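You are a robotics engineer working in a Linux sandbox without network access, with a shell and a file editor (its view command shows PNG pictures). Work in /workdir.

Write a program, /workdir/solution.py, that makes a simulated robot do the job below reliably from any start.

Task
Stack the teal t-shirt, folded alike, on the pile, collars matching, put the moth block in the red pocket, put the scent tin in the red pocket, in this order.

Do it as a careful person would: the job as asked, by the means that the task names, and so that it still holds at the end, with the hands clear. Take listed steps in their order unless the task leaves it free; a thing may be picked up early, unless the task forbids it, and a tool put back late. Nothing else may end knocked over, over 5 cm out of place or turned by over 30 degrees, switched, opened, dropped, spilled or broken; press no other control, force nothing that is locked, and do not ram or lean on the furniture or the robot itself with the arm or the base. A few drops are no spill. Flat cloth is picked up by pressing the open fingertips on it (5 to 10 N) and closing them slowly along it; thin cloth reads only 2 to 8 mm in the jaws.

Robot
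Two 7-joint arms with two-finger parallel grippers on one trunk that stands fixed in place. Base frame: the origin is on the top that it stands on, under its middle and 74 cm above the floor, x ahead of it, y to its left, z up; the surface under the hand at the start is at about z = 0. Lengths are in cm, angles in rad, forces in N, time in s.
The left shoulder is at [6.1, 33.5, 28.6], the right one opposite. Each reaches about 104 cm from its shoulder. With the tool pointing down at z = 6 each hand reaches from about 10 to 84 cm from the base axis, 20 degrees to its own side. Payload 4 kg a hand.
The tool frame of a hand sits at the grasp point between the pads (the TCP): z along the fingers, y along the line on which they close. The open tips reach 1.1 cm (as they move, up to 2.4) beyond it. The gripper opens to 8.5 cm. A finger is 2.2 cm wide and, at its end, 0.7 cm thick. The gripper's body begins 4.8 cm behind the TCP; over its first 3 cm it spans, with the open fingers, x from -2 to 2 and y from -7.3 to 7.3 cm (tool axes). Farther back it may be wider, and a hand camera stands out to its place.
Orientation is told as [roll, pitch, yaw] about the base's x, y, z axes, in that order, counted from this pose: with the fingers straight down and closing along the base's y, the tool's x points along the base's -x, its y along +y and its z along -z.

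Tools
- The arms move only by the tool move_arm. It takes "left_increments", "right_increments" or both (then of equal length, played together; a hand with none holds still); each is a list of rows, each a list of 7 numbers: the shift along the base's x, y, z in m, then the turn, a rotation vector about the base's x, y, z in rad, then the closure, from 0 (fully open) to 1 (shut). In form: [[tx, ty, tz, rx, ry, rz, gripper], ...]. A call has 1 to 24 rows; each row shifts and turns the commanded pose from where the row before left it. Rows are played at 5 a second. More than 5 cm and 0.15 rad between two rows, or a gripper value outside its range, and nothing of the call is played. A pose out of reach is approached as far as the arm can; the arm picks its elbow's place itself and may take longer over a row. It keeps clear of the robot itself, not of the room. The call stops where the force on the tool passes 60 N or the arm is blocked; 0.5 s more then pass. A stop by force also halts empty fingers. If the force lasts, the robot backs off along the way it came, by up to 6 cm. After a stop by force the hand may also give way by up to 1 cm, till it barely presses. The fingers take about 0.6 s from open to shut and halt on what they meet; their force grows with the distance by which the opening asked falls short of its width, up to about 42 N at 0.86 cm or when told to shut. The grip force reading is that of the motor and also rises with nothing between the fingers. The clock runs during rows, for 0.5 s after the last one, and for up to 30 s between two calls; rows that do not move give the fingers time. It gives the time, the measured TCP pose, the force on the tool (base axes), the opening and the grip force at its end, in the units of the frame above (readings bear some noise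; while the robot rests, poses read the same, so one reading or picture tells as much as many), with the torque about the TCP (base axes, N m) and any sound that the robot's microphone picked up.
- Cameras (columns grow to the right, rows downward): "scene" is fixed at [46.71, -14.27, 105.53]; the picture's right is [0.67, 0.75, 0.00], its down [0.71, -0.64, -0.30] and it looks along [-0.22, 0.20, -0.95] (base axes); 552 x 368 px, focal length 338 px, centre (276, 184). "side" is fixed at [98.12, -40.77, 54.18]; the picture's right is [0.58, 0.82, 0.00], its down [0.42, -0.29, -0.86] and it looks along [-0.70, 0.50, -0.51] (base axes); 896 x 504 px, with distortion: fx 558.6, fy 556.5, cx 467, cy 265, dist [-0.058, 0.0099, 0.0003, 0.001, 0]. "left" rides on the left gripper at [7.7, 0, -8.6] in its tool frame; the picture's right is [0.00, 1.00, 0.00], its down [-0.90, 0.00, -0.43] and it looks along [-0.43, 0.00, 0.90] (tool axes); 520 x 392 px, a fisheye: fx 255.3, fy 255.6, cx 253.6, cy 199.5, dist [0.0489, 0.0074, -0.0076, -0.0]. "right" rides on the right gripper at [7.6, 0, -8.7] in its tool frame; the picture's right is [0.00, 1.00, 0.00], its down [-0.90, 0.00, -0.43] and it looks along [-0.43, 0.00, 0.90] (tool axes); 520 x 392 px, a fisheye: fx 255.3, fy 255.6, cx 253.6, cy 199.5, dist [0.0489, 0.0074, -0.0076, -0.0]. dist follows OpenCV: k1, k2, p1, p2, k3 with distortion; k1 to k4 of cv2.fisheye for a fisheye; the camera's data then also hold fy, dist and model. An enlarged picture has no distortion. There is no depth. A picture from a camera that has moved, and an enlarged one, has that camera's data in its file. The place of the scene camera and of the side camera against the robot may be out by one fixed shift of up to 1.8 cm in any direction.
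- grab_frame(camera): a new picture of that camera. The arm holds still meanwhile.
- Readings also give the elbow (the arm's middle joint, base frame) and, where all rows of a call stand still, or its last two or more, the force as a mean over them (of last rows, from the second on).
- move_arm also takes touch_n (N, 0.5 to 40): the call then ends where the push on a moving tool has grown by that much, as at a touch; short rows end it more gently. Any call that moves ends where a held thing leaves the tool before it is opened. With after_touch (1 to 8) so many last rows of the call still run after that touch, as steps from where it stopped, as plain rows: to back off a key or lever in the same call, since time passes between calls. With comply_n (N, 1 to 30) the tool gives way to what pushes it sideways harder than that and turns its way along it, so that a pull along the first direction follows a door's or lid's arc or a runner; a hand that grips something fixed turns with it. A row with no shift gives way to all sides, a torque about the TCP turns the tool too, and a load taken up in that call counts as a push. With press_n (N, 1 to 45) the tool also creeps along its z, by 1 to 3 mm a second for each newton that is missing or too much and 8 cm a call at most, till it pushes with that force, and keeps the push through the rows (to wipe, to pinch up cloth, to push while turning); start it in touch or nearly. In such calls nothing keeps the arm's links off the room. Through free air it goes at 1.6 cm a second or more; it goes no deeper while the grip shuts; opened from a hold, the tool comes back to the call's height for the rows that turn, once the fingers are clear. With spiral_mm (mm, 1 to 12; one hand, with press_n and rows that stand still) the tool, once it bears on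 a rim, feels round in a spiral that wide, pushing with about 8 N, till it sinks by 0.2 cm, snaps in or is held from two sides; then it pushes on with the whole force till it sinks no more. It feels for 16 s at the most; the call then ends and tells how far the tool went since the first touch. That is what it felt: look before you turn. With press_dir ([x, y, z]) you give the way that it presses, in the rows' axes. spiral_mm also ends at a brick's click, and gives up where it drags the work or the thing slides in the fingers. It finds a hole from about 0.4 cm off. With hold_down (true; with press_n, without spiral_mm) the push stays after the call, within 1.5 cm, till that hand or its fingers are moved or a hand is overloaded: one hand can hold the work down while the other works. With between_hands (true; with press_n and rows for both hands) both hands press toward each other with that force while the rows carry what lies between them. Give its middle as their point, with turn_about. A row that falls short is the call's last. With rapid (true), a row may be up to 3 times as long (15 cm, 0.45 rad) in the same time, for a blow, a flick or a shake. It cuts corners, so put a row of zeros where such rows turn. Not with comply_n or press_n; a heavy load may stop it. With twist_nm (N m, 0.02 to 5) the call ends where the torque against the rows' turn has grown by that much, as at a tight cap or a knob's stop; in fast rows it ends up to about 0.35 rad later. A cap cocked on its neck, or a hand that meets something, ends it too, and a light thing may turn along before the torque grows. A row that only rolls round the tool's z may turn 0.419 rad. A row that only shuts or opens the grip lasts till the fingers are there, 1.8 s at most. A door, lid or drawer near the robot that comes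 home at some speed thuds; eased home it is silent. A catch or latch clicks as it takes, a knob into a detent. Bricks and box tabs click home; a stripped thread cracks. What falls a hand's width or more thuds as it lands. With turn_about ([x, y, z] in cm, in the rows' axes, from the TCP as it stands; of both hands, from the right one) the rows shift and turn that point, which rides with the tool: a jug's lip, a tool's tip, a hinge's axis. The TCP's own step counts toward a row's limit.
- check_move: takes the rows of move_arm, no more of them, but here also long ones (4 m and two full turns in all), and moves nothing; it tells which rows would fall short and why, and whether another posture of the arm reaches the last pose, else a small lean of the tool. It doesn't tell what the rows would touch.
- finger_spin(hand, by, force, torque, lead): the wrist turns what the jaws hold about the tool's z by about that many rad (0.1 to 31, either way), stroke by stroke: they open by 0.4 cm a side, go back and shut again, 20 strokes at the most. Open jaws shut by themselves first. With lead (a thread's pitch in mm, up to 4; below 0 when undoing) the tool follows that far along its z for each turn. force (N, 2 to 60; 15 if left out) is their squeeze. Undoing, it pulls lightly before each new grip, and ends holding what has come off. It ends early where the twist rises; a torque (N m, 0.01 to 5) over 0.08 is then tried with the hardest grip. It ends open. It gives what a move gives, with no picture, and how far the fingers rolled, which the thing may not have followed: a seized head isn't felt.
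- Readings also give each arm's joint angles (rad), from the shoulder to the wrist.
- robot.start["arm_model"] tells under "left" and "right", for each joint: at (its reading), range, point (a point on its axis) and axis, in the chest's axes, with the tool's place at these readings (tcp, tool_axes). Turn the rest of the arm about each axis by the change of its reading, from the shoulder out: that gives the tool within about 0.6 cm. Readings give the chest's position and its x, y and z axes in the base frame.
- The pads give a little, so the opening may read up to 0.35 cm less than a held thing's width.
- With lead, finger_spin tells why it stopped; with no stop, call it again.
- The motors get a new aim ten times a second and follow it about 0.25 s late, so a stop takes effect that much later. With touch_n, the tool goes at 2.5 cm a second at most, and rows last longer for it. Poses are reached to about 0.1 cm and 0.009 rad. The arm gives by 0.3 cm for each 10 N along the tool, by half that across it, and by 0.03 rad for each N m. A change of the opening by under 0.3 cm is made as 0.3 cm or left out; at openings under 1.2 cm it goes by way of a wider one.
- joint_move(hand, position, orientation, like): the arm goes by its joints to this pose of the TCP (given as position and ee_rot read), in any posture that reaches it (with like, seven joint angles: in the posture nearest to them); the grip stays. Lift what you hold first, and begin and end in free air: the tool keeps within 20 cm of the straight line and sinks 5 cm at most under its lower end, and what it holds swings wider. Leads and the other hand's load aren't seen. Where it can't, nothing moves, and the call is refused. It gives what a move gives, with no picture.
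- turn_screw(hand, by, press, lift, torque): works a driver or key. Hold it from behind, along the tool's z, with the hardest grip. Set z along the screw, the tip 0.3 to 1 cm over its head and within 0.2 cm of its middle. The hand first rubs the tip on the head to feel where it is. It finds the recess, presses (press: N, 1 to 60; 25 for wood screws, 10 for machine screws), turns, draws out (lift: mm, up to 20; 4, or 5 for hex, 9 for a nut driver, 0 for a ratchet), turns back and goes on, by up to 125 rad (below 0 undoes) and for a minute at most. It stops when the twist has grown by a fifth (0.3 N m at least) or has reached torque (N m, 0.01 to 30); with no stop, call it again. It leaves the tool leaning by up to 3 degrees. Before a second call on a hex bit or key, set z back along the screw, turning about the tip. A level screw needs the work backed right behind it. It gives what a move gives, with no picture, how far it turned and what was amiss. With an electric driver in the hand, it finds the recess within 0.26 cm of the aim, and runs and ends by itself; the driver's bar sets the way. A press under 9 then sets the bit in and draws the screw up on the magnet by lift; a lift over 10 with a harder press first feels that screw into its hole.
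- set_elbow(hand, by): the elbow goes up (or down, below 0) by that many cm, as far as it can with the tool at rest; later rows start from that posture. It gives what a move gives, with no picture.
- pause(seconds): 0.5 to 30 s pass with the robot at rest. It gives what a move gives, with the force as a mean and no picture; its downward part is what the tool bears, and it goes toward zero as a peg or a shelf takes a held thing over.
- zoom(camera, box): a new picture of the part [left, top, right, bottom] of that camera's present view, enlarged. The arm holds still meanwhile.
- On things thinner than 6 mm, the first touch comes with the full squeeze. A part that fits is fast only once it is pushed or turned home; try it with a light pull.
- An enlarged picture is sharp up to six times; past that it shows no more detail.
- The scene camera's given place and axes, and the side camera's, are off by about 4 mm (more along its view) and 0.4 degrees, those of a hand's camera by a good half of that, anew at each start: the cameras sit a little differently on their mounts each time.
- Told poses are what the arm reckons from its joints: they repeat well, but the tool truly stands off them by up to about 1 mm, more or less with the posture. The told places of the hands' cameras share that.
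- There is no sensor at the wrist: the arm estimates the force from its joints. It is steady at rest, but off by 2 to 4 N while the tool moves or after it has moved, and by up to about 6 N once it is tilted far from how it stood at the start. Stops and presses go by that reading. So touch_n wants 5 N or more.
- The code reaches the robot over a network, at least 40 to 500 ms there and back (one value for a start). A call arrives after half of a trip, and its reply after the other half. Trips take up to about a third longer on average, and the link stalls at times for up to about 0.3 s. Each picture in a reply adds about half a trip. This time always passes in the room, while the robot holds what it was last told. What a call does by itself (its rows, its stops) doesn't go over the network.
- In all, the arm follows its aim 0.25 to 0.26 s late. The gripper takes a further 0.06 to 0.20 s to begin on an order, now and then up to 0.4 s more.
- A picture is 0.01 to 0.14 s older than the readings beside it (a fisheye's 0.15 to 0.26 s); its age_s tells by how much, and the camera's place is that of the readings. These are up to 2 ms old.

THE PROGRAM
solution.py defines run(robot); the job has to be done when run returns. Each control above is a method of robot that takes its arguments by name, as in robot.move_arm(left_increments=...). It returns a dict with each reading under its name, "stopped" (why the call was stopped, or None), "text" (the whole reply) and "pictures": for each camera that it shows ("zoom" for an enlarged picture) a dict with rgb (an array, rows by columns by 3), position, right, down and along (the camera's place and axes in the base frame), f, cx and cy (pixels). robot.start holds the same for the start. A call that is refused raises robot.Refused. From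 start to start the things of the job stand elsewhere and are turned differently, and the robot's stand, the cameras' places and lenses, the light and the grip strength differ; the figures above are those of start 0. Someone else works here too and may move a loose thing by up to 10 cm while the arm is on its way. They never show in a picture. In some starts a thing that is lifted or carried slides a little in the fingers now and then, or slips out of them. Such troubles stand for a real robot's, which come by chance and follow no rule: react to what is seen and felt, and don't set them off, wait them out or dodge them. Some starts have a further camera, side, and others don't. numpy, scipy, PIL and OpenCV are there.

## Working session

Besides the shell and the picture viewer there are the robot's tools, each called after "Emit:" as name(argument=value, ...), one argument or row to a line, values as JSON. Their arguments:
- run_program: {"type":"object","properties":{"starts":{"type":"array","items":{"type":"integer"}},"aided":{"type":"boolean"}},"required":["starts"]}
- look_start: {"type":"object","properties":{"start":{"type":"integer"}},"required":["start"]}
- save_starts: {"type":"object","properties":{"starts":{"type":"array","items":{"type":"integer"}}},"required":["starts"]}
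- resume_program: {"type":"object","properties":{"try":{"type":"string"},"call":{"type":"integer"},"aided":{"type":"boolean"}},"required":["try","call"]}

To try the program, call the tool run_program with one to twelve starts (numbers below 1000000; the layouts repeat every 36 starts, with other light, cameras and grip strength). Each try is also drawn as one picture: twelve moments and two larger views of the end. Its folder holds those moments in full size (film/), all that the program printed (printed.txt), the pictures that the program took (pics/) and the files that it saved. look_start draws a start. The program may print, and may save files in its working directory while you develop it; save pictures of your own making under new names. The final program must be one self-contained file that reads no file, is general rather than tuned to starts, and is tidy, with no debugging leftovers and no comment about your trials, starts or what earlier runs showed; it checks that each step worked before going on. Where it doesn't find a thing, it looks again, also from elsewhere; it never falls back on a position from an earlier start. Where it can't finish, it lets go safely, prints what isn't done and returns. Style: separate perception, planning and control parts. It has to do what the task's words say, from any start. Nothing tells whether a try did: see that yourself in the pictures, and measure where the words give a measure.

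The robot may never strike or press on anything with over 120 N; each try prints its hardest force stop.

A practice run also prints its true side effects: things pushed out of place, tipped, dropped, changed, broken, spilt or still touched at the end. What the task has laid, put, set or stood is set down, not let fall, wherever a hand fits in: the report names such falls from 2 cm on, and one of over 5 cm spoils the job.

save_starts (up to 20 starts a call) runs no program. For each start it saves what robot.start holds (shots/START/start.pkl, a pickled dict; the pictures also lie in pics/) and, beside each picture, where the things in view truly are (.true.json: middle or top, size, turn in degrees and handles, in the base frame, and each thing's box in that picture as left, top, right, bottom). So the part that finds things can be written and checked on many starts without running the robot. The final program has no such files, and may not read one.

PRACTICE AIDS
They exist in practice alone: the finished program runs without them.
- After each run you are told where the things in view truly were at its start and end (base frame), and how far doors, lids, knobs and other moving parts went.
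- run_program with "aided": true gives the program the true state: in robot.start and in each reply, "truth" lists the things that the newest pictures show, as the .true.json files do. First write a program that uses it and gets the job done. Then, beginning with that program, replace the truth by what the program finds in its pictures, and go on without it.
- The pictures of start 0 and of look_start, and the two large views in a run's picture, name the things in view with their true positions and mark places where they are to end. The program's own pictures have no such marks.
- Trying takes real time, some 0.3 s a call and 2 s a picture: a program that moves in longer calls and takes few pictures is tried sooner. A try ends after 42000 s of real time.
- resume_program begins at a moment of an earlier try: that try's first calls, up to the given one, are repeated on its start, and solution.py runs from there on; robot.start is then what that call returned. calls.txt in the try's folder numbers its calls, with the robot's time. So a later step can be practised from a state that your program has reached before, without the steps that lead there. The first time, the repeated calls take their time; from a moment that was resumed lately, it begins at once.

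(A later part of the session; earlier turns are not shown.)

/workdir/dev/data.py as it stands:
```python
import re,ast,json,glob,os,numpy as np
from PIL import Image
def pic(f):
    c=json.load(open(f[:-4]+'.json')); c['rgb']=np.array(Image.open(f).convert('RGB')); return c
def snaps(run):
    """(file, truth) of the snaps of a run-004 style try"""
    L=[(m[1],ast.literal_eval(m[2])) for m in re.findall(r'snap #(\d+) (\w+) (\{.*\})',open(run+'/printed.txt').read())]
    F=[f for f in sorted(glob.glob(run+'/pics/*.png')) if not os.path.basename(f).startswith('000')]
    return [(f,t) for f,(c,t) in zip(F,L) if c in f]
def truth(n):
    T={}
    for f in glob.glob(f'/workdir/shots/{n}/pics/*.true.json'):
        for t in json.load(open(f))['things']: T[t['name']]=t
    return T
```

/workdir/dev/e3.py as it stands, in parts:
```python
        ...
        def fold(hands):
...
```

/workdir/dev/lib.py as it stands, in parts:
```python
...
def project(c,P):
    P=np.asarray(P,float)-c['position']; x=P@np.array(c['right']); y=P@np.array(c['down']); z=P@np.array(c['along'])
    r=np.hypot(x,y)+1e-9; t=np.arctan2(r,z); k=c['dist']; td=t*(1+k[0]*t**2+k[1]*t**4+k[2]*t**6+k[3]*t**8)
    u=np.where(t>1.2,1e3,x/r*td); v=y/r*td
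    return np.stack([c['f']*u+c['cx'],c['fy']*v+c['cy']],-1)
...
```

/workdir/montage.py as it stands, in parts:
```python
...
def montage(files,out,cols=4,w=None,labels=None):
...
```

View /workdir/tmp/m.png

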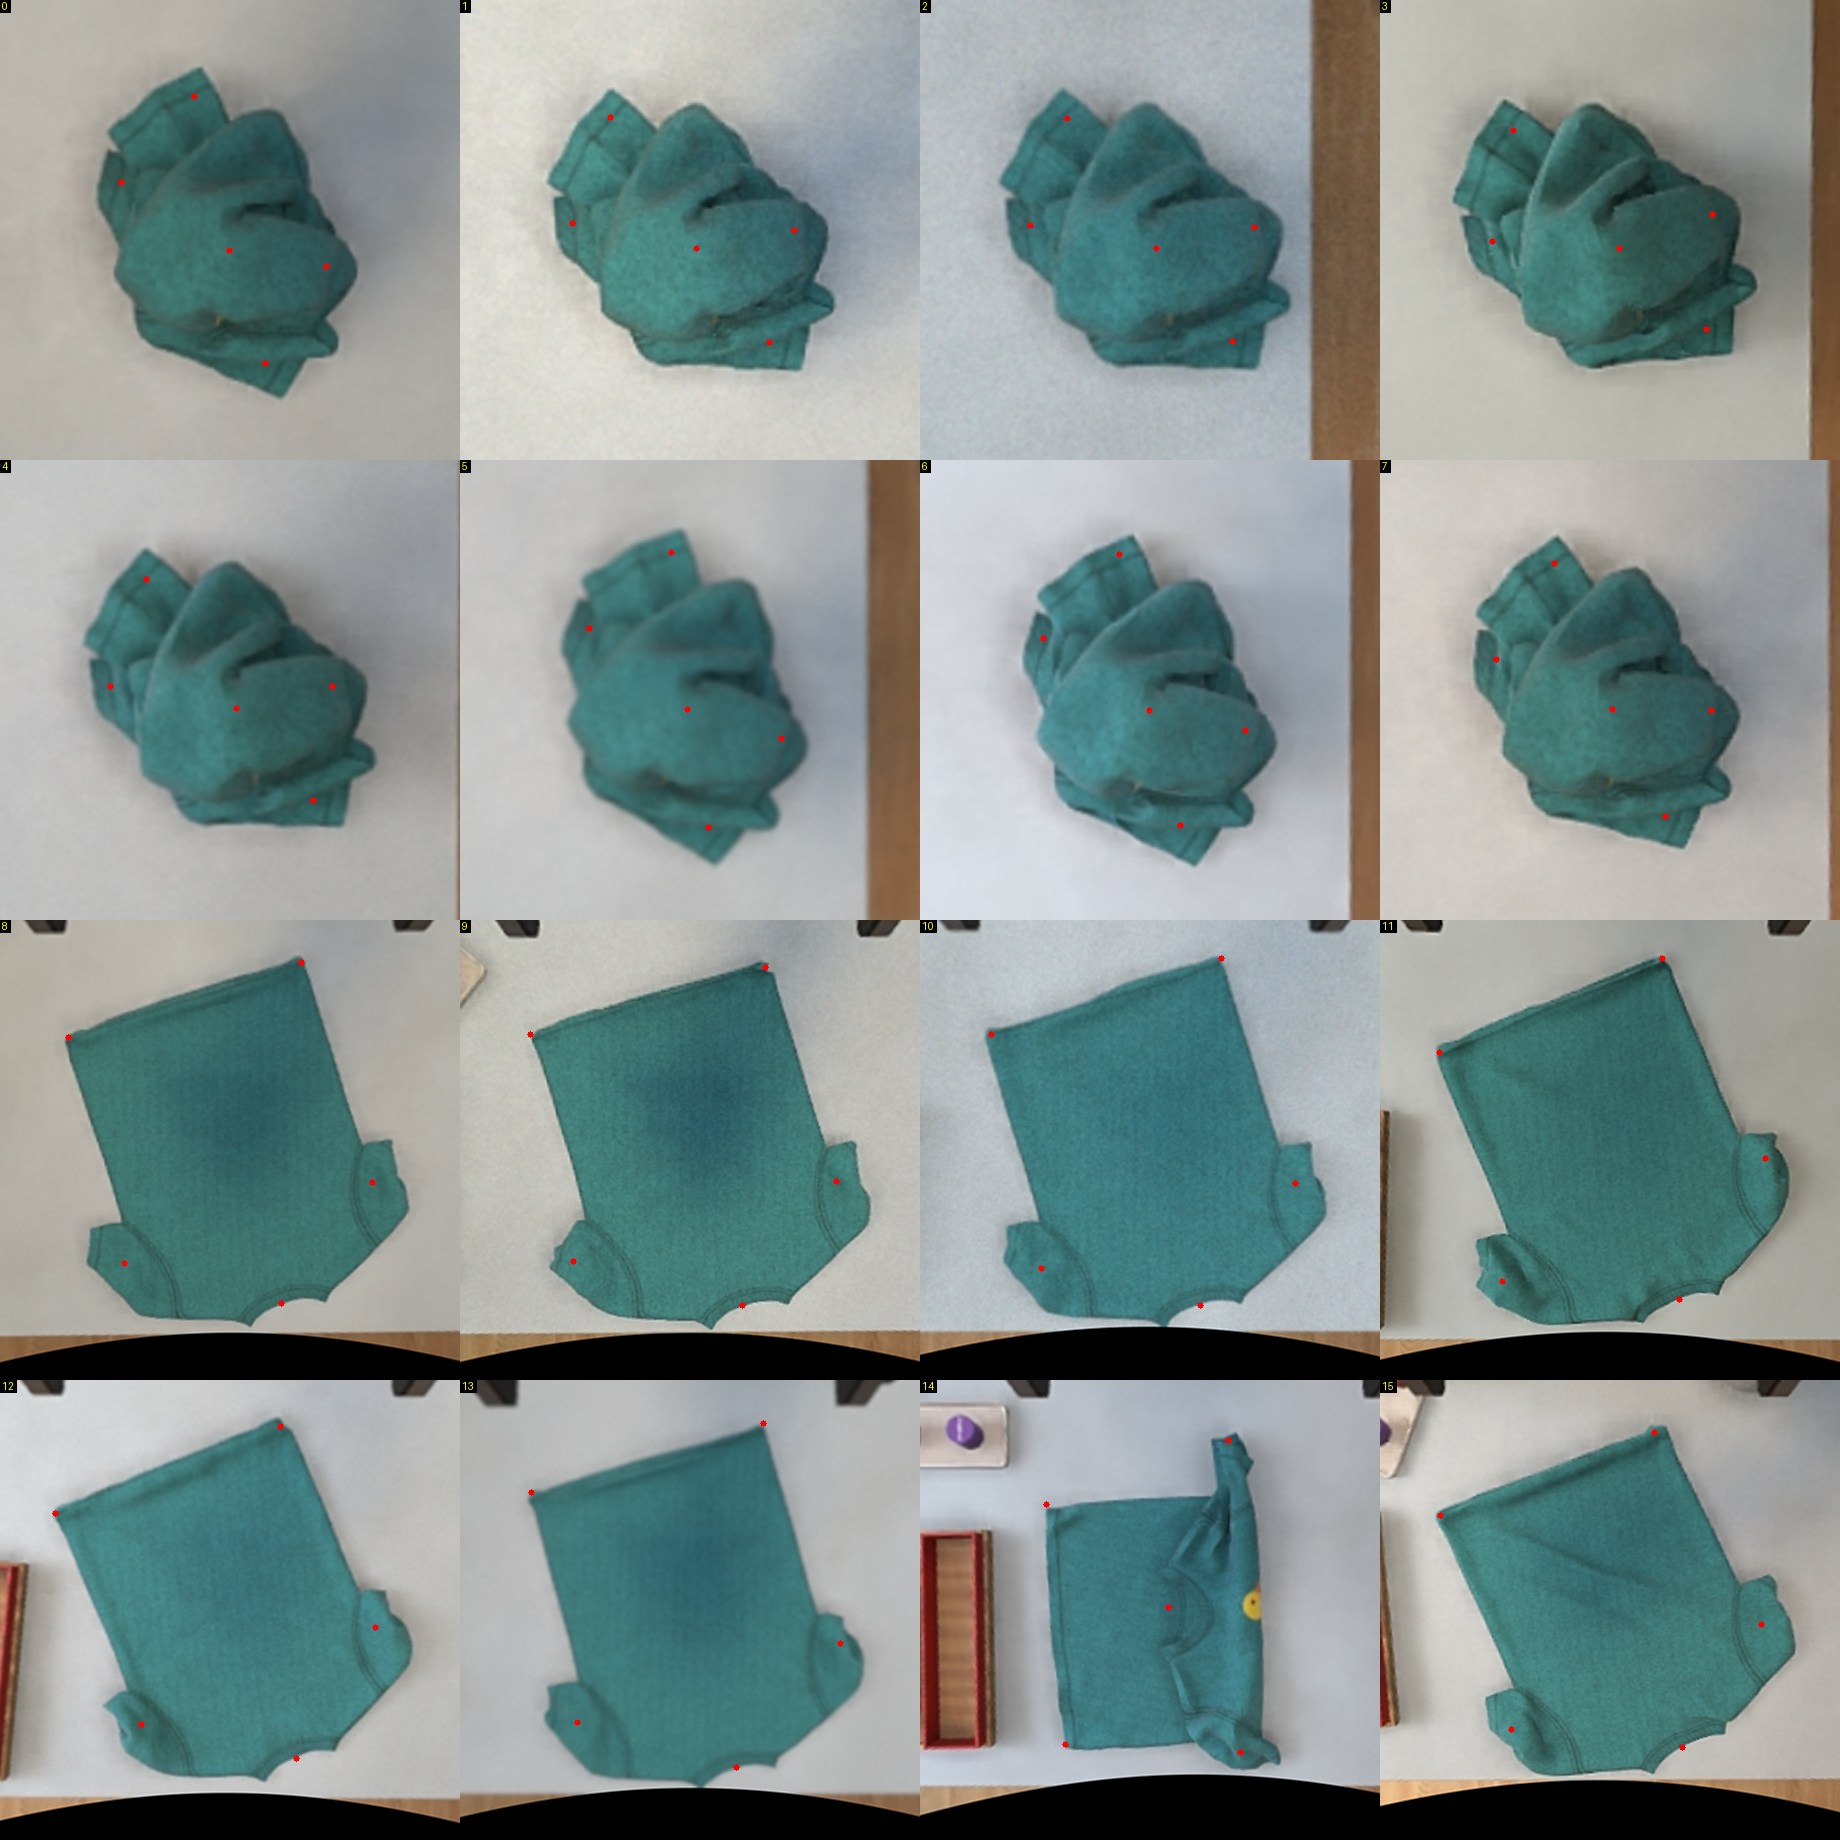

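```bash
cd /workdir && python3 - <<'E'
import sys; sys.path[:0]=['/workdir','/workdir/dev']
from data import *; import cam,cv2; from montage import montage
def white(rgb):
    p=rgb.reshape(-1,3)[::7].astype(float); hi=p.max(1); ok=(p.min(1)>.68*hi)&(hi>110)&(hi<252)
    return np.median(p[ok],0)
def samp(c,P,w):
    uv=cam.project(c,P); u,v=(uv.T).astype(int); ok=(u>=0)&(u<520)&(v>=0)&(v<392)
    q=c['rgb'][v[ok],u[ok]]/w
    return q[q.max(1)>.3] if len(q) else q
ims=[]
for n in range(20):
    T=truth(n); c=pic(f'shots/{n}/pics/000_right.png'); w=white(c['rgb']); out=f'{n} w{w.round()}'
    if 'red pocket' not in T: continue
    p=T['red pocket']; a=np.radians(p['yaw']); v=np.array([np.cos(a),np.sin(a),0]); u=np.array([v[1],-v[0],0]); P0=np.array(p['top'])*[1,1,0]
    G=lambda us,vs,z:np.array([P0+i*u+j*v+[0,0,z] for i in us for j in vs])
    for nm,P in (('pile',G(np.arange(-4,10),np.arange(-23,-7),4.8)),('wood',G(np.arange(-10,10,.5),[-.5,0,.5],.6)),('block',np.array([T['moth block']['centre']])+[[0,0,1.1],[.3,0,1.1],[0,.3,1.1]]),('tin',np.array([T['scent tin']['centre']])+[[.9,0,1.2],[-.9,0,1.2],[0,.9,1.2],[0,-.9,1.2]])):
        q=samp(c,P,w)
        if len(q): m=np.median(q,0); out+=f' | {nm} r{m[0]:.2f} g/r {m[1]/m[0]:.2f} b/r {m[2]/m[0]:.2f}'
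    print(out)
    if n in (0,1,6,11,15,9,2,18):
        U,V=np.meshgrid(np.arange(-18,18,1/12),np.arange(-30,8,1/12),indexing='ij'); uv=cam.project(c,P0+U[...,None]*u+V[...,None]*v+[0,0,4.0]).astype(np.float32)
        im=cv2.remap(c['rgb'],uv[...,0]-.5,uv[...,1]-.5,cv2.INTER_CUBIC); cv2.rectangle(im,(27*12,5*12),(33*12,31*12),(0,0,255),1); ims.append(im)
montage(ims,'tmp/m.png',4)
E
```

```text
0 w[184. 183. 180.] | pile r1.05 g/r 0.62 b/r 0.36 | wood r0.80 g/r 0.68 b/r 0.47 | block r0.95 g/r 0.59 b/r 0.48 | tin r0.85 g/r 0.77 b/r 1.11
1 w[176. 182. 176.] | pile r0.99 g/r 0.64 b/r 0.37 | wood r0.82 g/r 0.71 b/r 0.48 | block r1.04 g/r 0.58 b/r 0.45
2 w[196. 203. 207.] | pile r1.21 g/r 0.64 b/r 0.37 | wood r0.88 g/r 0.66 b/r 0.44 | block r1.09 g/r 0.63 b/r 0.50 | tin r0.79 g/r 0.72 b/r 1.20
3 w[215. 224. 222.] | pile r1.00 g/r 0.64 b/r 0.38 | wood r0.79 g/r 0.58 b/r 0.41 | block r0.89 g/r 0.54 b/r 0.39 | tin r0.71 g/r 0.71 b/r 1.13
4 w[186. 198. 203.] | pile r1.07 g/r 0.62 b/r 0.38 | wood r0.40 g/r 0.29 b/r 0.21 | block r1.01 g/r 0.58 b/r 0.47 | tin r0.80 g/r 0.73 b/r 1.11
5 w[190. 187. 176.] | pile r1.02 g/r 0.63 b/r 0.36 | wood r0.75 g/r 0.71 b/r 0.49 | block r1.01 g/r 0.62 b/r 0.52 | tin r0.73 g/r 0.70 b/r 1.18
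6 w[213. 212. 212.] | pile r1.05 g/r 0.62 b/r 0.35 | wood r0.86 g/r 0.71 b/r 0.48
7 w[184. 193. 200.] | pile r1.15 g/r 0.65 b/r 0.38 | wood r0.85 g/r 0.74 b/r 0.52 | tin r0.83 g/r 0.75 b/r 1.14
8 w[204. 205. 197.] | pile r1.03 g/r 0.61 b/r 0.34 | wood r0.96 g/r 0.75 b/r 0.52 | block r0.98 g/r 0.56 b/r 0.43 | tin r0.60 g/r 0.70 b/r 1.25
9 w[193. 201. 199.] | pile r1.07 g/r 0.64 b/r 0.38 | wood r0.82 g/r 0.72 b/r 0.51
10 w[192. 193. 186.] | pile r1.07 g/r 0.61 b/r 0.35 | wood r0.88 g/r 0.75 b/r 0.51 | block r0.95 g/r 0.52 b/r 0.40 | tin r0.72 g/r 0.67 b/r 1.17
11 w[225. 221. 211.] | pile r0.84 g/r 0.62 b/r 0.37 | wood r0.92 g/r 0.75 b/r 0.54
12 w[209. 217. 220.] | pile r1.02 g/r 0.61 b/r 0.35 | wood r0.91 g/r 0.74 b/r 0.52 | block r0.90 g/r 0.54 b/r 0.42 | tin r0.70 g/r 0.68 b/r 1.17
13 w[203. 216. 225.] | pile r1.01 g/r 0.66 b/r 0.40 | wood r0.76 g/r 0.73 b/r 0.54 | block r0.92 g/r 0.57 b/r 0.46 | tin r0.78 g/r 0.77 b/r 1.19
14 w[193. 195. 195.] | pile r0.92 g/r 0.62 b/r 0.36 | wood r0.95 g/r 0.76 b/r 0.54
15 w[193. 189. 182.] | pile r0.80 g/r 0.61 b/r 0.36 | wood r0.97 g/r 0.77 b/r 0.55
16 w[216. 224. 222.] | pile r1.06 g/r 0.63 b/r 0.37 | wood r0.89 g/r 0.76 b/r 0.53
17 w[209. 214. 213.] | pile r0.99 g/r 0.61 b/r 0.35 | wood r0.92 g/r 0.74 b/r 0.51 | block r0.99 g/r 0.57 b/r 0.44 | tin r0.86 g/r 0.77 b/r 1.11
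18 w[186. 192. 194.] | pile r0.90 g/r 0.62 b/r 0.37 | wood r0.88 g/r 0.76 b/r 0.54
19 w[190. 193. 198.] | pile r1.13 g/r 0.63 b/r 0.36 | wood r0.83 g/r 0.70 b/r 0.48 | block r0.97 g/r 0.54 b/r 0.41 | tin r0.73 g/r 0.70 b/r 1.19
```

View /workdir/tmp/m.png

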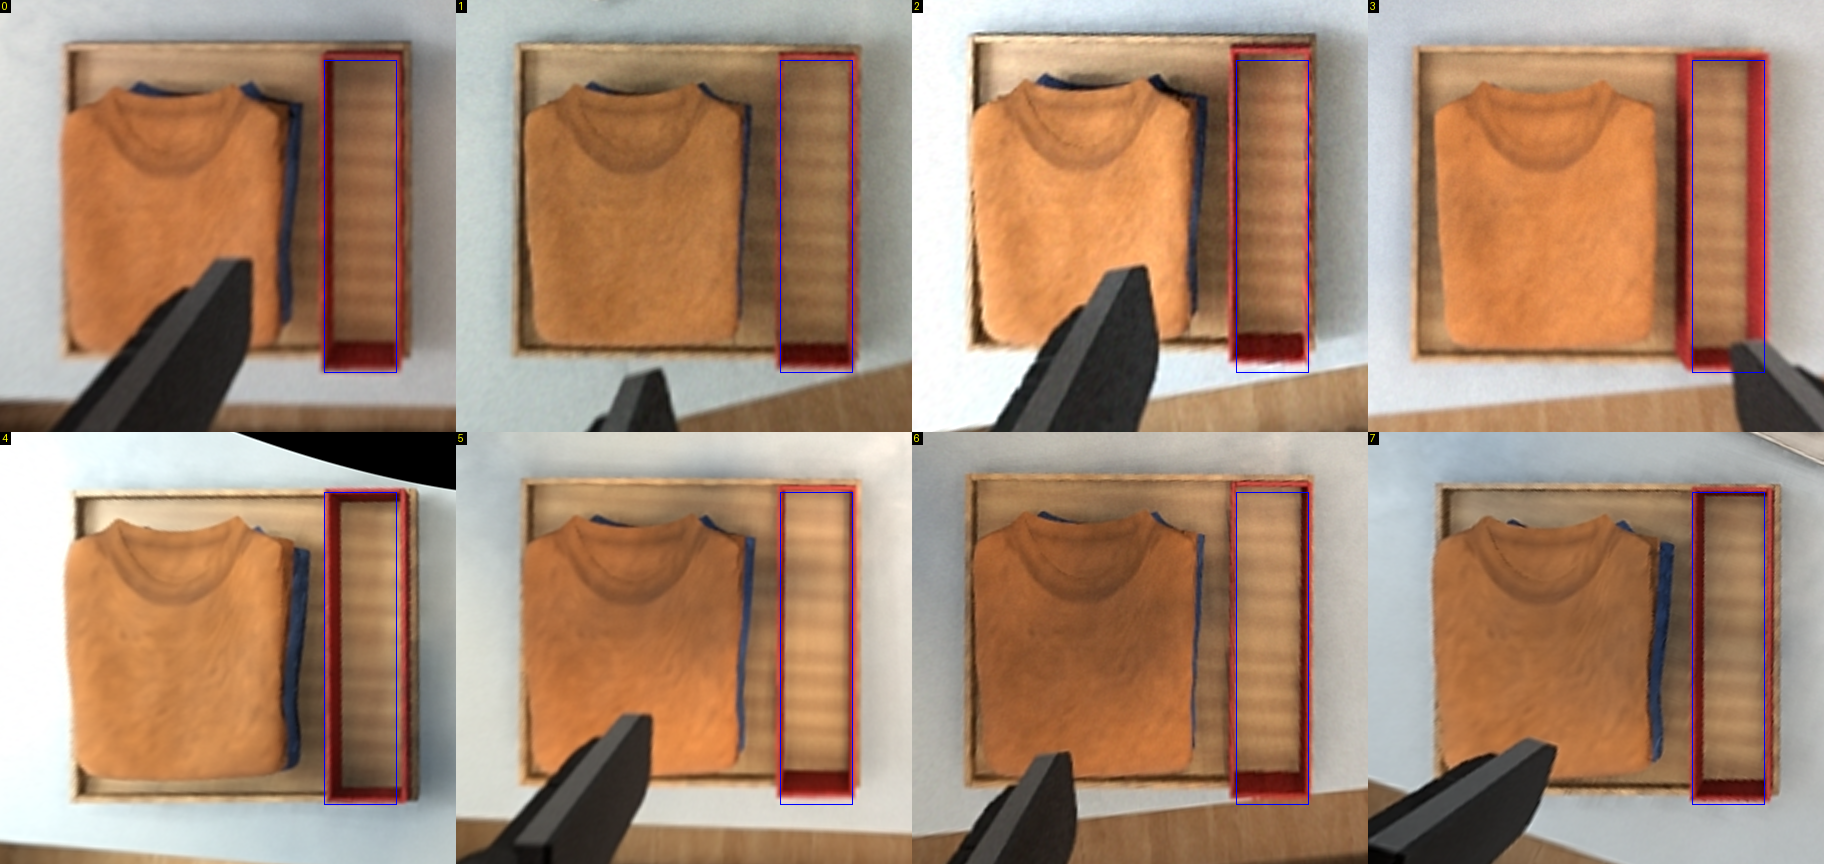

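```bash
mkdir -p /workdir/src && cd /workdir && cat > src/0_head.py <<'E'
"""Fold the teal t-shirt onto the pile, then put the moth block and the scent tin in the red pocket.

The shirt is shaken out by its cuffs, laid face down by its hem, folded in at both sides, and
then lowered by its shoulders onto the pile so that it doubles over with the collar on top.
Lengths are in cm and angles in rad, in the robot's base frame.
"""
from dataclasses import dataclass, field, replace

import cv2
import numpy as np
from scipy.optimize import least_squares
from scipy.spatial.transform import Rotation

HANDS = ('left', 'right')
SIDE = {'left': 1, 'right': -1}
SHOULDER = {'left': np.array([6.0, 33.5, 28.6]), 'right': np.array([6.0, -33.5, 28.6])}
UPPER_ARM, FOREARM, WRIST_TO_TIP, TCP_TO_TIP = 42.1, 31.4, 33.35, 2.4
FULL_GAP = 8.5

SHIRT_LENGTH = 43.5
PILE_TOP = 4.8
POCKET_SIZE, POCKET_RIM, POCKET_FLOOR = (26.8, 6.8), 3.6, 0.6
DISH_SIZE, DISH_FLOOR = (19.0, 8.5), 0.4


class Trouble(Exception):
    """A step did not go as planned."""


def unit(direction):
    return np.stack([np.cos(direction), np.sin(direction)], -1)


def angle(vector):
    return np.arctan2(vector[..., 1], vector[..., 0])


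def wrap(turn, period=2 * np.pi):
    return (turn + period / 2) % period - period / 2


def perp(vector):
    return np.stack([-vector[..., 1], vector[..., 0]], -1)


def norm(vector):
    return np.linalg.norm(vector, axis=-1)


@dataclass
class Frame:
    """A place on the table with a direction: `along` it, and `across` to its left."""
    origin: np.ndarray
    yaw: float
    length: float = 0.0
    width: float = 0.0

    @property
    def along(self):
        return unit(self.yaw)

    @property
    def across(self):
        return perp(self.along)

    def at(self, along, across=0.0):
        return self.origin + along * self.along + across * self.across

    def local(self, points):
        offset = points - self.origin
        return np.stack([offset @ self.along, offset @ self.across], -1)

    def distance(self, points):
        """How far points lie outside the rectangle centred on the origin (negative inside)."""
        over = np.abs(self.local(points)) - [self.length / 2, self.width / 2]
        return norm(np.maximum(over, 0)) + np.minimum(over.max(-1), 0)


@dataclass(frozen=True)
class Item:
    name: str
    colour: str
    length: float
    width: float
    height: float
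    is_round: bool


BLOCK = Item('moth block', 'brick', 5.0, 3.0, 2.2, False)
TIN = Item('scent tin', 'purple', 3.6, 3.6, 2.4, True)
E
cat > src/1_perception.py <<'E'


# ----------------------------------------------------------------------------- perception

MAP_CORNER, MAP_SIZE, MAP_SCALE = np.array([-5.0, -85.0]), (95, 165), 5

COLOURS = {
    'teal': lambda r, g, b: (g - r > 0.2 * (g + r) + 0.015) & (b < 1.45 * g),
    'yellow': lambda r, g, b: (g > 0.74 * r) & (r > g) & (b < 0.5 * g) & (g > 0.45),
    'orange': lambda r, g, b: (g > 0.52 * r) & (g < 0.69 * r) & (b < 0.425 * r) & (r > 0.55),
    'red': lambda r, g, b: (g < 0.56 * r) & (np.abs(g - b) < 0.15 * r) & (r > 0.2),
    'brick': lambda r, g, b: (g < 0.7 * r) & (g > 0.33 * r) & (b > 0.6 * g) & (b < g) & (r > 0.25),
    'purple': lambda r, g, b: (b > 1.25 * g) & (r > 1.08 * g) & (b > 0.85 * r) & (b > 0.2),
    'table': lambda r, g, b: (r < 1.2 * b) & (r > 0.6 * b) & (np.abs(2 * g - r - b) < 0.2 * g) & (g > 0.45),
    'dark': lambda r, g, b: (np.maximum(g, b) < 0.36) & (np.abs(g - r) < 0.05),
}


def cell_points(cells):
    return MAP_CORNER + np.asarray(cells, float) / MAP_SCALE


def point_cells(points):
    cells = np.rint((points - MAP_CORNER) * MAP_SCALE).astype(int)
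    return tuple(np.clip(cells, 0, np.array(MAP_SIZE) * MAP_SCALE - 1).T)


def morph(mask, operation, size):
    disc = cv2.getStructuringElement(cv2.MORPH_ELLIPSE, (int(size * MAP_SCALE) | 1,) * 2)
    return cv2.morphologyEx(mask.astype(np.uint8), operation, disc) > 0


def outlines(mask, least_area):
    """The outlines of a map's patches as points on the table, largest first."""
    found = cv2.findContours(mask.astype(np.uint8), cv2.RETR_EXTERNAL, cv2.CHAIN_APPROX_NONE)[0]
    found = sorted(found, key=cv2.contourArea, reverse=True)
    return [cell_points(c[:, 0, ::-1]) for c in found if cv2.contourArea(c) > least_area * MAP_SCALE ** 2]


def area(outline):
    return cv2.contourArea(outline.astype(np.float32))


def bounding_frame(outline, near_yaw=None):
    """The smallest rectangle round an outline, pointing along its length or nearest to `near_yaw`."""
    centre, (first, second), degrees = cv2.minAreaRect(outline.astype(np.float32))
    yaw = np.radians(degrees)
    if near_yaw is None:
        yaw = wrap(yaw if first > second else yaw + np.pi / 2, np.pi)
    else:
        yaw = near_yaw + wrap(yaw - near_yaw, np.pi / 2)
    return Frame(np.array(centre), yaw, np.ptp(outline @ unit(yaw)), np.ptp(outline @ perp(unit(yaw))))


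class View:
    """A picture of a hand's fisheye camera, with its colours balanced so that the table is white."""

    def __init__(self, picture):
        self.origin = np.array(picture['position'], float)
        self.axes = np.array([picture[key] for key in ('right', 'down', 'along')], float)
        self.focal = np.array([picture['f'], picture['fy']])
        self.centre = np.array([picture['cx'], picture['cy']]) - 0.5
        self.lens = np.array([1.0, *picture['dist']])[::-1]
        rgb = np.asarray(picture['rgb'], np.float32)
        samples = rgb.reshape(-1, 3)[::7]
        high = samples.max(1)
        pale = samples[(samples.min(1) > 0.68 * high) & (high > 110) & (high < 252)]
        white = np.median(pale, 0) if len(pale) > 200 else np.full(3, 200, np.float32)
        self.rgb = cv2.GaussianBlur(rgb / white, (3, 3), 0.6)
        self.maps = {}

    def pixels(self, points):
        local = (points - self.origin) @ self.axes.T
        radius = norm(local[..., :2]) + 1e-9
        off_axis = np.arctan2(radius, local[..., 2])
        bent = np.where(off_axis < 1.12, off_axis * np.polyval(self.lens, off_axis ** 2), 100.0)
        return self.centre + self.focal * local[..., :2] * (bent / radius)[..., None]

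    def onto(self, points, z):
        """Where points in space seem to lie on the level plane at height z."""
        rays = points - self.origin
        return self.origin[:2] + rays[..., :2] * ((z - self.origin[2]) / rays[..., 2:])

    def map(self, z):
        """The picture redrawn as seen from straight above, true for things at height z."""
        if z not in self.maps:
            cells = np.moveaxis(np.indices(np.array(MAP_SIZE) * MAP_SCALE), 0, -1)
            points = np.dstack([cell_points(cells), np.full(cells.shape[:2], z)])
            where = self.pixels(points).astype(np.float32)
            self.maps[z] = cv2.remap(self.rgb, where[..., 0], where[..., 1], cv2.INTER_LINEAR)
        return self.maps[z]

    def mask(self, colour, z):
        return COLOURS[colour](*np.moveaxis(self.map(z), -1, 0))

    def hidden(self, z):
        """What lies outside the picture or behind a gripper."""
        return morph(morph(self.mask('dark', z), cv2.MORPH_OPEN, 1.5), cv2.MORPH_DILATE, 1.0)

    def sees_whole(self, outline, z):
        return self.hidden(z)[point_cells(outline)].sum() < 5


def find_table_edge(view, axis):
    """Where the table ends ahead (axis 0) or to the left (axis 1), as far as this view shows."""
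    top = morph(view.mask('table', 0.0) | view.mask('teal', 0.0), cv2.MORPH_CLOSE, 1.5)
    outline = outlines(morph(top, cv2.MORPH_OPEN, 3.0), 100)[0]
    sideways = outline[:, 1 - axis] - view.origin[1 - axis]
    bands = [outline[np.abs(sideways - offset) < 1, axis] for offset in range(-16, 17, 4)]
    return float(np.median([band.max() for band in bands if len(band)]))


def find_pile(view):
    """The top shirt of the pile, pointing from its collar, at the robot's end, to its fold."""
    z = PILE_TOP - 0.6
    mask = morph(view.mask('orange', z), cv2.MORPH_CLOSE, 0.6)
    body = morph(mask, cv2.MORPH_OPEN, 5.0)
    for outline in outlines(morph(mask & morph(body, cv2.MORPH_DILATE, 2.5), cv2.MORPH_OPEN, 1.0), 200):
        pile = bounding_frame(outline)
        if 19 < pile.length < 27 and 15 < pile.width < 22 and area(outline) > 0.75 * pile.length * pile.width:
            return pile
    return None


def find_pocket(view):
    red = view.mask('red', POCKET_RIM)
    for outline in outlines(morph(red, cv2.MORPH_CLOSE, 7.0), 80):
        pocket = bounding_frame(outline)
        if abs(pocket.length - POCKET_SIZE[0]) < 3.5 and abs(pocket.width - POCKET_SIZE[1]) < 2.5:
            return pocket
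    return None


def solid_points(item, place, floor):
    """Points whose hull is the item, standing at `place` on a surface at height `floor`."""
    if item.is_round:
        ring = place.origin + item.width / 2 * unit(np.linspace(0, 2 * np.pi, 24, endpoint=False))
    else:
        ring = np.array([place.at(a * item.length / 2, b * item.width / 2) for a in (-1, 1) for b in (-1, 1)])
    return np.vstack([np.c_[ring, np.full(len(ring), z)] for z in (floor, floor + item.height)])


def find_item(view, item, floor, allowed):
    """The item's place, found by fitting its solid shape to patches of its colour where `allowed`."""
    z = floor + item.height / 2
    directions = unit(np.linspace(0, 2 * np.pi, 24, endpoint=False))
    mask = morph(morph(view.mask(item.colour, z), cv2.MORPH_OPEN, 0.6), cv2.MORPH_CLOSE, 1.0)
    best, least_error = None, 0.3
    for outline in outlines(mask, 0.5 * item.length * item.width):
        rough = bounding_frame(outline)
        if rough.length > 2.5 * item.length or not allowed(rough.origin) or not view.sees_whole(outline, z):
            continue
        extents = (outline @ directions.T).max(0)

        def misfit(guess):
            shape = view.onto(solid_points(item, Frame(guess[:2], guess[2]), floor), z)
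            return (shape @ directions.T).max(0) + guess[3] - extents

        for turn in (0.0, np.pi / 2):
            fit = least_squares(misfit, [*rough.origin, rough.yaw + turn, 0.0],
                                bounds=([-np.inf] * 3 + [-0.4], [np.inf] * 3 + [0.3]))
            error = np.sqrt(np.mean(fit.fun ** 2))
            if error < least_error:
                best, least_error = Frame(fit.x[:2], fit.x[2], item.length, item.width), error
    return best


def shirt_mask(view, z):
    return morph(view.mask('teal', z), cv2.MORPH_OPEN, 0.5)


def find_shirt(view, z):
    """The teal shirt's outline, with its yellow print counted in."""
    teal = shirt_mask(view, z)
    found = outlines(teal | (view.mask('yellow', z) & morph(teal, cv2.MORPH_DILATE, 3.0)), 80)
    return found[0] if found else None


def print_area(view, outline, z):
    """How much of the print on the shirt's front shows, in square cm."""
    inside = np.zeros(view.map(z).shape[:2], np.uint8)
    cv2.fillPoly(inside, [np.stack(point_cells(outline)[::-1], -1).astype(np.int32)], 1)
    return (view.mask('yellow', z) & (inside > 0)).sum() / MAP_SCALE ** 2


def find_cuffs(outline):
    """The two corners of the heap that lie farthest apart, right one first, each pointing inward."""
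    spans = norm(outline[:, None] - outline[None])
    corners = []
    for index in np.unravel_index(spans.argmax(), spans.shape):
        inward = outline[spans[index] < 3.0].mean(0) - outline[index]
        corners.append(Frame(outline[index], angle(inward)))
    return sorted(corners, key=lambda corner: corner.origin.sum())


def fit_edge(points):
    """Offset, slope and scatter of a nearly level run of points (position, height)."""
    slope, offset = np.polyfit(points[:, 0], points[:, 1], 1)
    misses = np.abs(points[:, 1] - offset - slope * points[:, 0])
    kept = points[misses <= np.percentile(misses, 80)]
    slope, offset = np.polyfit(kept[:, 0], kept[:, 1], 1)
    return offset, slope, misses.std()


def side_edges(outline, frame, first, last):
    """The left and right edges of the outline between two stations along a frame."""
    local = frame.local(outline)
    stations = np.arange(first, last, 0.5)
    cuts = [(station, local[np.abs(local[:, 0] - station) < 0.3, 1]) for station in stations]
    cuts = [(station, cut.max(), cut.min()) for station, cut in cuts if len(cut)]
    return np.array(cuts).reshape(-1, 3)


def find_hem(outline, near_yaw, depth):
    """The straight end of a lying shirt whose sides run straight for `depth`, pointing to its collar."""
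    hem = Frame(outline.mean(0), near_yaw)
    for _ in range(3):
        local = hem.local(outline)
        edges = side_edges(outline, hem, local[:, 0].min() + 4, local[:, 0].min() + depth)
        if len(edges) < 10:
            return None
        offset, slope, _ = fit_edge(np.c_[edges[:, 0], edges[:, 1:].mean(1)])
        hem = Frame(hem.at(0, offset), hem.yaw + np.arctan(slope), width=np.median(edges[:, 1] - edges[:, 2]))
    local = hem.local(outline)
    end = local[(local[:, 0] < local[:, 0].min() + 5) & (np.abs(local[:, 1]) < hem.width / 2 - 2.5)]
    if len(end) < 20 or np.ptp(end[:, 1]) < hem.width - 7:
        return None
    offset, slope, scatter = fit_edge(end[:, ::-1])
    if abs(slope) > 0.25 or scatter > 0.7:
        return None
    return Frame(hem.at(offset), hem.yaw, local[:, 0].max() - offset, hem.width)


def extreme_point(outline, direction):
    return outline[np.argmax(outline @ unit(direction))]


def corner_of(outline, frame, end, side):
    """The corner at the frame's back (end -1) or front (end 1), on its left (side 1) or right."""
    return extreme_point(outline, frame.yaw + side * (np.pi / 2 - end * 0.65))


def still_there(view, outline, point, z):
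    """Whether the cloth round a point still lies as its outline says."""
    offsets = np.stack(np.meshgrid(*[np.arange(-3, 3.1, 0.5)] * 2), -1).reshape(-1, 2)
    probes = point + offsets[norm(offsets) <= 3]
    depth = np.array([cv2.pointPolygonTest(outline.astype(np.float32), tuple(p.tolist()), True) for p in probes])
    cells = point_cells(probes)
    telling = (np.abs(depth) > 0.9) & ~view.hidden(z)[cells]
    return not telling.any() or np.mean((shirt_mask(view, z)[cells] != (depth > 0))[telling]) < 0.2
E
cat src/0_head.py src/1_perception.py > tmp/per.py && cat > dev/t_per.py <<'E'
import sys; sys.path[:0]=['/workdir/tmp','/workdir/dev']
from data import *; from per import *
np.set_printoptions(precision=1,suppress=True)
print('--- tray and items')
for n in range(20):
    T=truth(n)
    for f in [f'shots/{n}/pics/000_right.png']+glob.glob(f'runs/004_start{n}/pics/00[56]_right.png'):
        V=View(pic(f)); out=f'{n} {f[:4]} cam{V.origin}'
        p=find_pile(V); o=T.get('folded orange t-shirt')
        if o: out+=' pile '+('None' if p is None else f"{p.origin-o['centre'][:2]} {np.degrees(p.yaw)-o['yaw']+90:.1f} {p.length:.1f}x{p.width:.1f}")
        p=find_pocket(V); o=T.get('red pocket')
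        if o: out+=' pocket '+('None' if p is None else f"{p.origin-o['top'][:2]} {np.degrees(p.yaw)-o['yaw']+90:.1f} {p.length:.1f}x{p.width:.1f}")
        for it in(BLOCK,TIN):
            p=find_item(V,it,.4,lambda p:p[0]<45); o=T[it.name]
            out+=f' {it.name[-5:]} '+('-' if p is None else f"{p.origin-o['centre'][:2]}"+('' if it.is_round else f" {wrap(np.degrees(p.yaw)-o['yaw']-90,180):.0f}"))
        print(out)
print('--- shirt')
for s in (8,11,4,3,6,18,0,9):
    S=[x for x in snaps(f'runs/004_start{s}') if 'left' in x[0]]
    V=View(pic(S[0][0])); C=find_shirt(V,.3); a,b=find_cuffs(C); t=np.array(S[0][1]['own_corners'])[:,:2]
    out=f'{s} A {a.local(t[2])} B {b.local(t[3])} span {norm(a.origin-b.origin):.1f} far {find_table_edge(V,0):.1f} left {find_table_edge(V,1):.1f}'
    for k,yaw,d in((1,1.57,13),(2,.3,20)):
        V=View(pic(S[k][0])); C=find_shirt(V,.3); h=find_hem(C,yaw,d); t=np.array(S[k][1]['own_corners'])[:,:2]
        out+=' | None' if h is None else f' | hem {h.origin} {h.yaw:.2f} {h.length:.1f}x{h.width:.1f} {corner_of(C,h,-1,-1)-t[0]} {corner_of(C,h,-1,1)-t[1]} duck {print_area(V,C,.3):.0f} whole {V.sees_whole(C,.3)} far {find_table_edge(V,0):.1f}'
    print(out)
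E
python3 dev/t_per.py
```

```text
--- tray and items
0 shot cam[30.  -1.1 40.1] pile None pocket [-0.4 -0. ] 0.2 26.7x7.3 block [ 0.  -0.3] 3 t tin [-0.1 -0.3]
0 runs cam[ 45.9 -28.1  42.8] pile [0.  0.2] 0.4 21.7x18.1 pocket [-0.1 -0.4] -0.1 26.4x7.7 block [-0.2  0.3] 1 t tin -
1 shot cam[ 35.5 -15.8  44.8] pile [0.3 0. ] 1.5 21.8x18.2 pocket [-0.4  0.1] -0.3 26.5x6.9 block [0.3 0.1] -3 t tin -
2 shot cam[30.  -2.9 43.9] pile None pocket [-1.  -0.2] -0.1 26.8x7.2 block [-0.3 -0.3] -2 t tin [-0.4 -0.5]
3 shot cam[ 26.  -71.2  38.4] pocket None block [ 0.3 -0.2] -3 t tin [ 0.2 -0.4]
3 runs cam[ 46.  -27.9  42.8] pocket [-0.3  0.2] 0.1 26.2x7.0 block [0.  0.5] -3 t tin -
4 shot cam[ 18.  -76.3  38.9] pocket None block [-0.1  0.5] 4 t tin [-0.1  0.6]
4 runs cam[ 46.  -28.1  42.8] pocket [-0.  -0.2] -0.2 26.6x7.0 block [-0.3 -0.7] 3 t tin -
5 shot cam[ 35.8 -15.2  37.6] pile [-0.1  0.6] 0.5 21.4x17.4 pocket [-0.4  0.4] -0.1 26.4x7.1 block [-0.1  0.5] 1 t tin [-0.1  0.3]
6 shot cam[ 42.  -37.8  37.5] pile [0.  0.3] 2.7 22.5x18.2 pocket [-0.4 -0.3] -0.2 26.8x7.8 block - t tin -
6 runs cam[ 45.9 -27.9  42.8] pile [ 0.3 -0.4] 0.9 21.8x18.6 pocket [ 0.2 -0.2] -0.3 26.8x7.2 block - t tin [-0.4 -0.2]
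7 shot cam[ 35.5 -15.7  42.8] pile [-0.4  0.6] 1.7 20.7x17.5 pocket [-0.6  0.1] 0.5 26.0x7.1 block - t tin [-0.3 -0.1]
8 shot cam[ 26.2 -31.1  45.3] pile [-0.   0.3] -2.1 21.9x18.0 pocket [-0.3  0.5] 0.5 26.8x7.0 block [0.3 0.3] 1 t tin [0.3 0.3]
8 runs cam[ 46.  -27.9  42.9] pile [ 0.1 -0.1] 0.4 21.7x18.1 pocket [-0.2  0.1] 0.3 26.4x7.2 block [-0.2 -0.2] 0 t tin -
9 shot cam[37.8 -7.2 38.6] pile [-0.   0.8] 1.1 21.2x18.3 pocket None block - t tin -
9 runs cam[ 46.  -27.9  42.8] pile None pocket [ 0.3 -0.2] 0.3 26.4x7.1 block [0. 0.] -1 t tin [ 0.1 -0.1]
10 shot cam[30.1  0.4 44.2] pile [-0.1  0.8] -0.3 21.8x17.7 pocket [-0.5  0.7] -0.8 26.2x7.2 block - t tin [0.1 0.4]
11 shot cam[ 37.6 -30.3  35.2] pile [-0.2 -0.1] -1.2 21.6x17.6 pocket [-0.5 -0. ] -0.2 26.2x6.8 block - t tin -
11 runs cam[ 45.9 -28.   42.8] pile [ 0.4 -0.3] -0.8 21.3x18.0 pocket [ 0.1 -0.1] -0.5 26.3x6.9 block [ 0.2 -0.2] 1 t tin [ 0.1 -0.1]
12 shot cam[ 32.2 -23.   44.9] pile [ 0.4 -0.6] -2.6 22.0x18.1 pocket [-0.1 -0.3] -0.5 26.7x7.1 block [ 0.3 -0.3] -2 t tin [ 0.2 -0.4]
13 shot cam[ 34.4 -18.5  40.6] pile None pocket None block - t tin -
14 shot cam[46.1 -8.4 37.1] pile [0.2 0.2] -2.9 21.0x18.1 pocket None block - t tin -
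15 shot cam[ 40.5 -25.4  36.4] pile [-0.3 -0.4] -0.1 22.2x18.4 pocket [-0.5 -0.1] -0.3 27.0x7.0 block - t tin -
16 shot cam[38.1 -4.  35.3] pile [0.2 1.3] 0.3 20.6x18.1 pocket [0.  0.7] 0.3 25.7x7.2 block - t tin -
17 shot cam[29.4 -7.  42.7] pile [-0.  -0.3] -0.3 21.9x18.3 pocket [-0.5 -0. ] -0.3 26.7x6.9 block [0.1 0. ] -0 t tin [ 0.1 -0. ]
18 shot cam[ 37.9 -29.7  36.5] pile [-0. -0.] -1.4 21.9x18.0 pocket [-0.4  0.1] -0.3 26.4x7.0 block - t tin -
18 runs cam[ 46.  -28.   42.8] pile [ 0.2 -0.1] 0.5 21.6x18.2 pocket [-0.1 -0. ] -0.4 26.4x7.0 block [-0.2 -0.2] 1 t tin -
19 shot cam[30.   3.3 41.9] pile [-0.1 -0. ] 0.6 21.8x17.8 pocket None block - t tin [-0.4 -0.3]
--- shirt
8 A [1.6 0.3] B [2.3 0.2] span 24.3 far 68.2 left 46.0 | hem [51.4 -3.4] 1.65 28.1x32.1 [-0.2  0.8] [0.2 0.4] duck 0 whole True far 71.4 | hem [27.6  1.9] 0.31 42.8x32.2 [0.4 0. ] [-0.3 -0.6] duck 0 whole True far 71.4
11 A [ 1.7 -0.1] B [2.3 0.7] span 24.2 far 71.4 left 46.2 | hem [51.5 -3.5] 1.67 28.3x32.0 [-0.2  0.7] [0.2 0.7] duck 0 whole True far 71.2 | hem [27.7  2.5] 0.29 43.2x31.7 [0.5 0.5] [-0.4 -0.5] duck 0 whole True far 71.4
4 A [1.8 0.4] B [2.2 0.3] span 24.4 far 71.4 left 40.8 | hem [51.4 -4.3] 1.66 28.9x32.0 [-0.1  0.3] [0.2 0.3] duck 0 whole True far 71.2 | hem [27.8  1.9] 0.30 43.3x32.0 [ 0.  -0.2] [ 0.3 -0.6] duck 0 whole True far 71.2
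3 A [2.  0.1] B [2.  0.1] span 24.4 far 71.4 left 45.6 | hem [50.7 -3.8] 1.64 28.3x31.9 [-0.2 -0.1] [-0.1  0.2] duck 0 whole True far 71.2 | hem [27.6  1.8] 0.40 42.9x32.2 [-0.5 -0.1] [ 0.4 -0.1] duck 0 whole True far 70.8
6 A [1.8 0.1] B [2.3 0.5] span 24.3 far 65.6 left 46.0 | hem [51.2 -3.7] 1.66 28.7x31.8 [-0.3  0.5] [0.  0.9] duck 0 whole True far 71.4 | hem [27.7  3. ] 0.39 42.2x32.0 [-0.2  0.2] [-0.7 -0.5] duck 0 whole True far 70.8
18 A [1.2 0.2] B [2.3 0.2] span 24.0 far 71.6 left 45.8 | hem [50.1 -3. ] 1.65 28.2x31.5 [-0.3  0.6] [0.4 0.6] duck 0 whole True far 71.4 | hem [28.3  2.5] 0.27 42.4x31.3 [0.7 0.1] [ 0.7 -0.6] duck 0 whole True far 71.2
0 A [ 1.2 -0.4] B [2.7 0.3] span 24.1 far 68.8 left 61.0 | hem [50.9  3.4] 1.63 28.1x31.7 [0.1 0.6] [0.5 0.7] duck 0 whole True far 71.4 | None
9 A [1.5 0.1] B [2.3 0.1] span 24.2 far 60.6 left 55.6 | hem [41.2 -2.9] 1.55 28.7x31.4 [0.5 0.3] [-0.4 -0.3] duck 0 whole True far 61.2 | hem [20.9  6.6] 0.44 41.1x31.4 [-0.1 -0.2] [-0.5  1. ] duck 0 whole True far 61.2
```

```bash
cd /workdir && python3 - <<'E'
import sys; sys.path[:0]=['/workdir/tmp','/workdir/dev']
from data import *; from per import *; from montage import montage
np.set_printoptions(precision=1,suppress=True,linewidth=200)
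for s,w in ((8,18),(11,16.5),(3,18),(18,15)):
    S=[x for x in snaps(f'runs/004_start{s}') if 'left' in x[0]]
    V=View(pic(S[2][0])); h=find_hem(find_shirt(V,.3),.3,20)
    for k in (4,6):
        V=View(pic(S[k][0])); C=find_shirt(V,.6); e=side_edges(C,h,2,41)[::8]
        print(s,w,'left',e[:,1],'right',e[:,2],'len',h.local(C)[:,0].min().round(1),h.local(C)[:,0].max().round(1))
    st=find_hem(C,.3,36); print('   strip',h.local(st.origin),round(st.yaw-h.yaw,2),round(st.length,1),round(st.width,1),st.local(corner_of(C,st,1,1)),st.local(corner_of(C,st,1,-1)))
ims=[]
for s in (0,3,8,18,9,4):
    V=View(pic(glob.glob(f'runs/004_start{s}/pics/00[56]_right.png')[0])); im=(V.map(1.6)*200).clip(0,255).astype(np.uint8); im[V.mask('purple',1.6)]=(255,0,255); im[V.hidden(1.6)]//=2; im[V.mask('orange',1.6)]=(255,255,0); ims.append(im[40:380,60:480])
montage(ims,'tmp/m.png',3)
E
grep -h tension runs/004_start*/printed.txt
```

```text
8 18 left [15.6 15.6 15.5 15.6 15.6 15.7 19.3 19.1 19.1 14.4] right [-8.6 -8.3 -8.4 -8.1 -8.  -7.8 -7.6 -7.5 -7.4 -7.3] len -1.0 42.7
8 18 left [8.4 8.5 8.8 9.  9.1 9.1 8.9 9.  9.3 9.2] right [-8.3 -8.2 -8.1 -7.9 -7.8 -7.7 -7.4 -7.5 -7.3 -7.2] len -1.1 42.7
   strip [-0.8  0.1] 0.02 43.6 16.8 [41.8  7.5] [41.9 -8. ]
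11 16.5 left [15.8 15.7 15.8 15.8 15.8 15.8 19.4 18.8 19.  14.6] right [-8.2 -8.3 -8.4 -8.3 -8.3 -8.2 -8.2 -8.3 -8.3 -8.4] len -1.0 42.7
11 16.5 left [7.7 8.  8.1 8.  8.  8.  7.6 7.5 7.7 7.7] right [-8.5 -8.5 -8.5 -8.4 -8.3 -8.2 -8.1 -8.2 -8.3 -8.3] len -0.7 42.7
   strip [-0.4 -0.2] -0.0 43.1 16.3 [41.9  7.7] [41.  -7.7]
3 18 left [16.2 16.  16.  16.  15.9 15.9 18.  19.9 18.8 15.2] right [-8.3 -8.2 -8.4 -8.3 -8.2 -8.2 -8.1 -8.1 -8.2 -8.1] len -0.9 42.6
3 18 left [9.  9.1 9.  9.1 9.  9.  8.8 8.9 9.1 9.3] right [-8.2 -8.2 -8.3 -8.3 -8.2 -8.1 -7.9 -7.9 -8.  -7.8] len -0.8 42.8
   strip [-0.4  0.3] 0.0 43.2 17.2 [41.3  8.6] [41.4 -8.2]
18 15 left [15.5 15.5 15.6 15.7 15.6 15.7 18.1 19.7 19.1 13.9] right [-6.1 -6.4 -6.5 -6.4 -6.2 -6.  -5.7 -5.7 -5.8 -5.8] len -1.1 42.1
18 15 left [6.9 7.  7.1 7.  6.9 6.6 6.2 6.1 6.2 6.1] right [-6.6 -6.7 -6.7 -6.8 -6.8 -6.8 -6.8 -7.  -7.1 -7.2] len -1.1 41.8
   strip [-0.7  0.4] -0.03 42.5 13.6 [41.1  6.5] [41.8 -6.3]
tension 42 6.3
tension 42 3.1500000000000004
tension 42 6.55
tension 42 4.550000000000001
tension 42 3.95
tension 42 4.7
tension 42 5.300000000000001
tension 42 6.05
```

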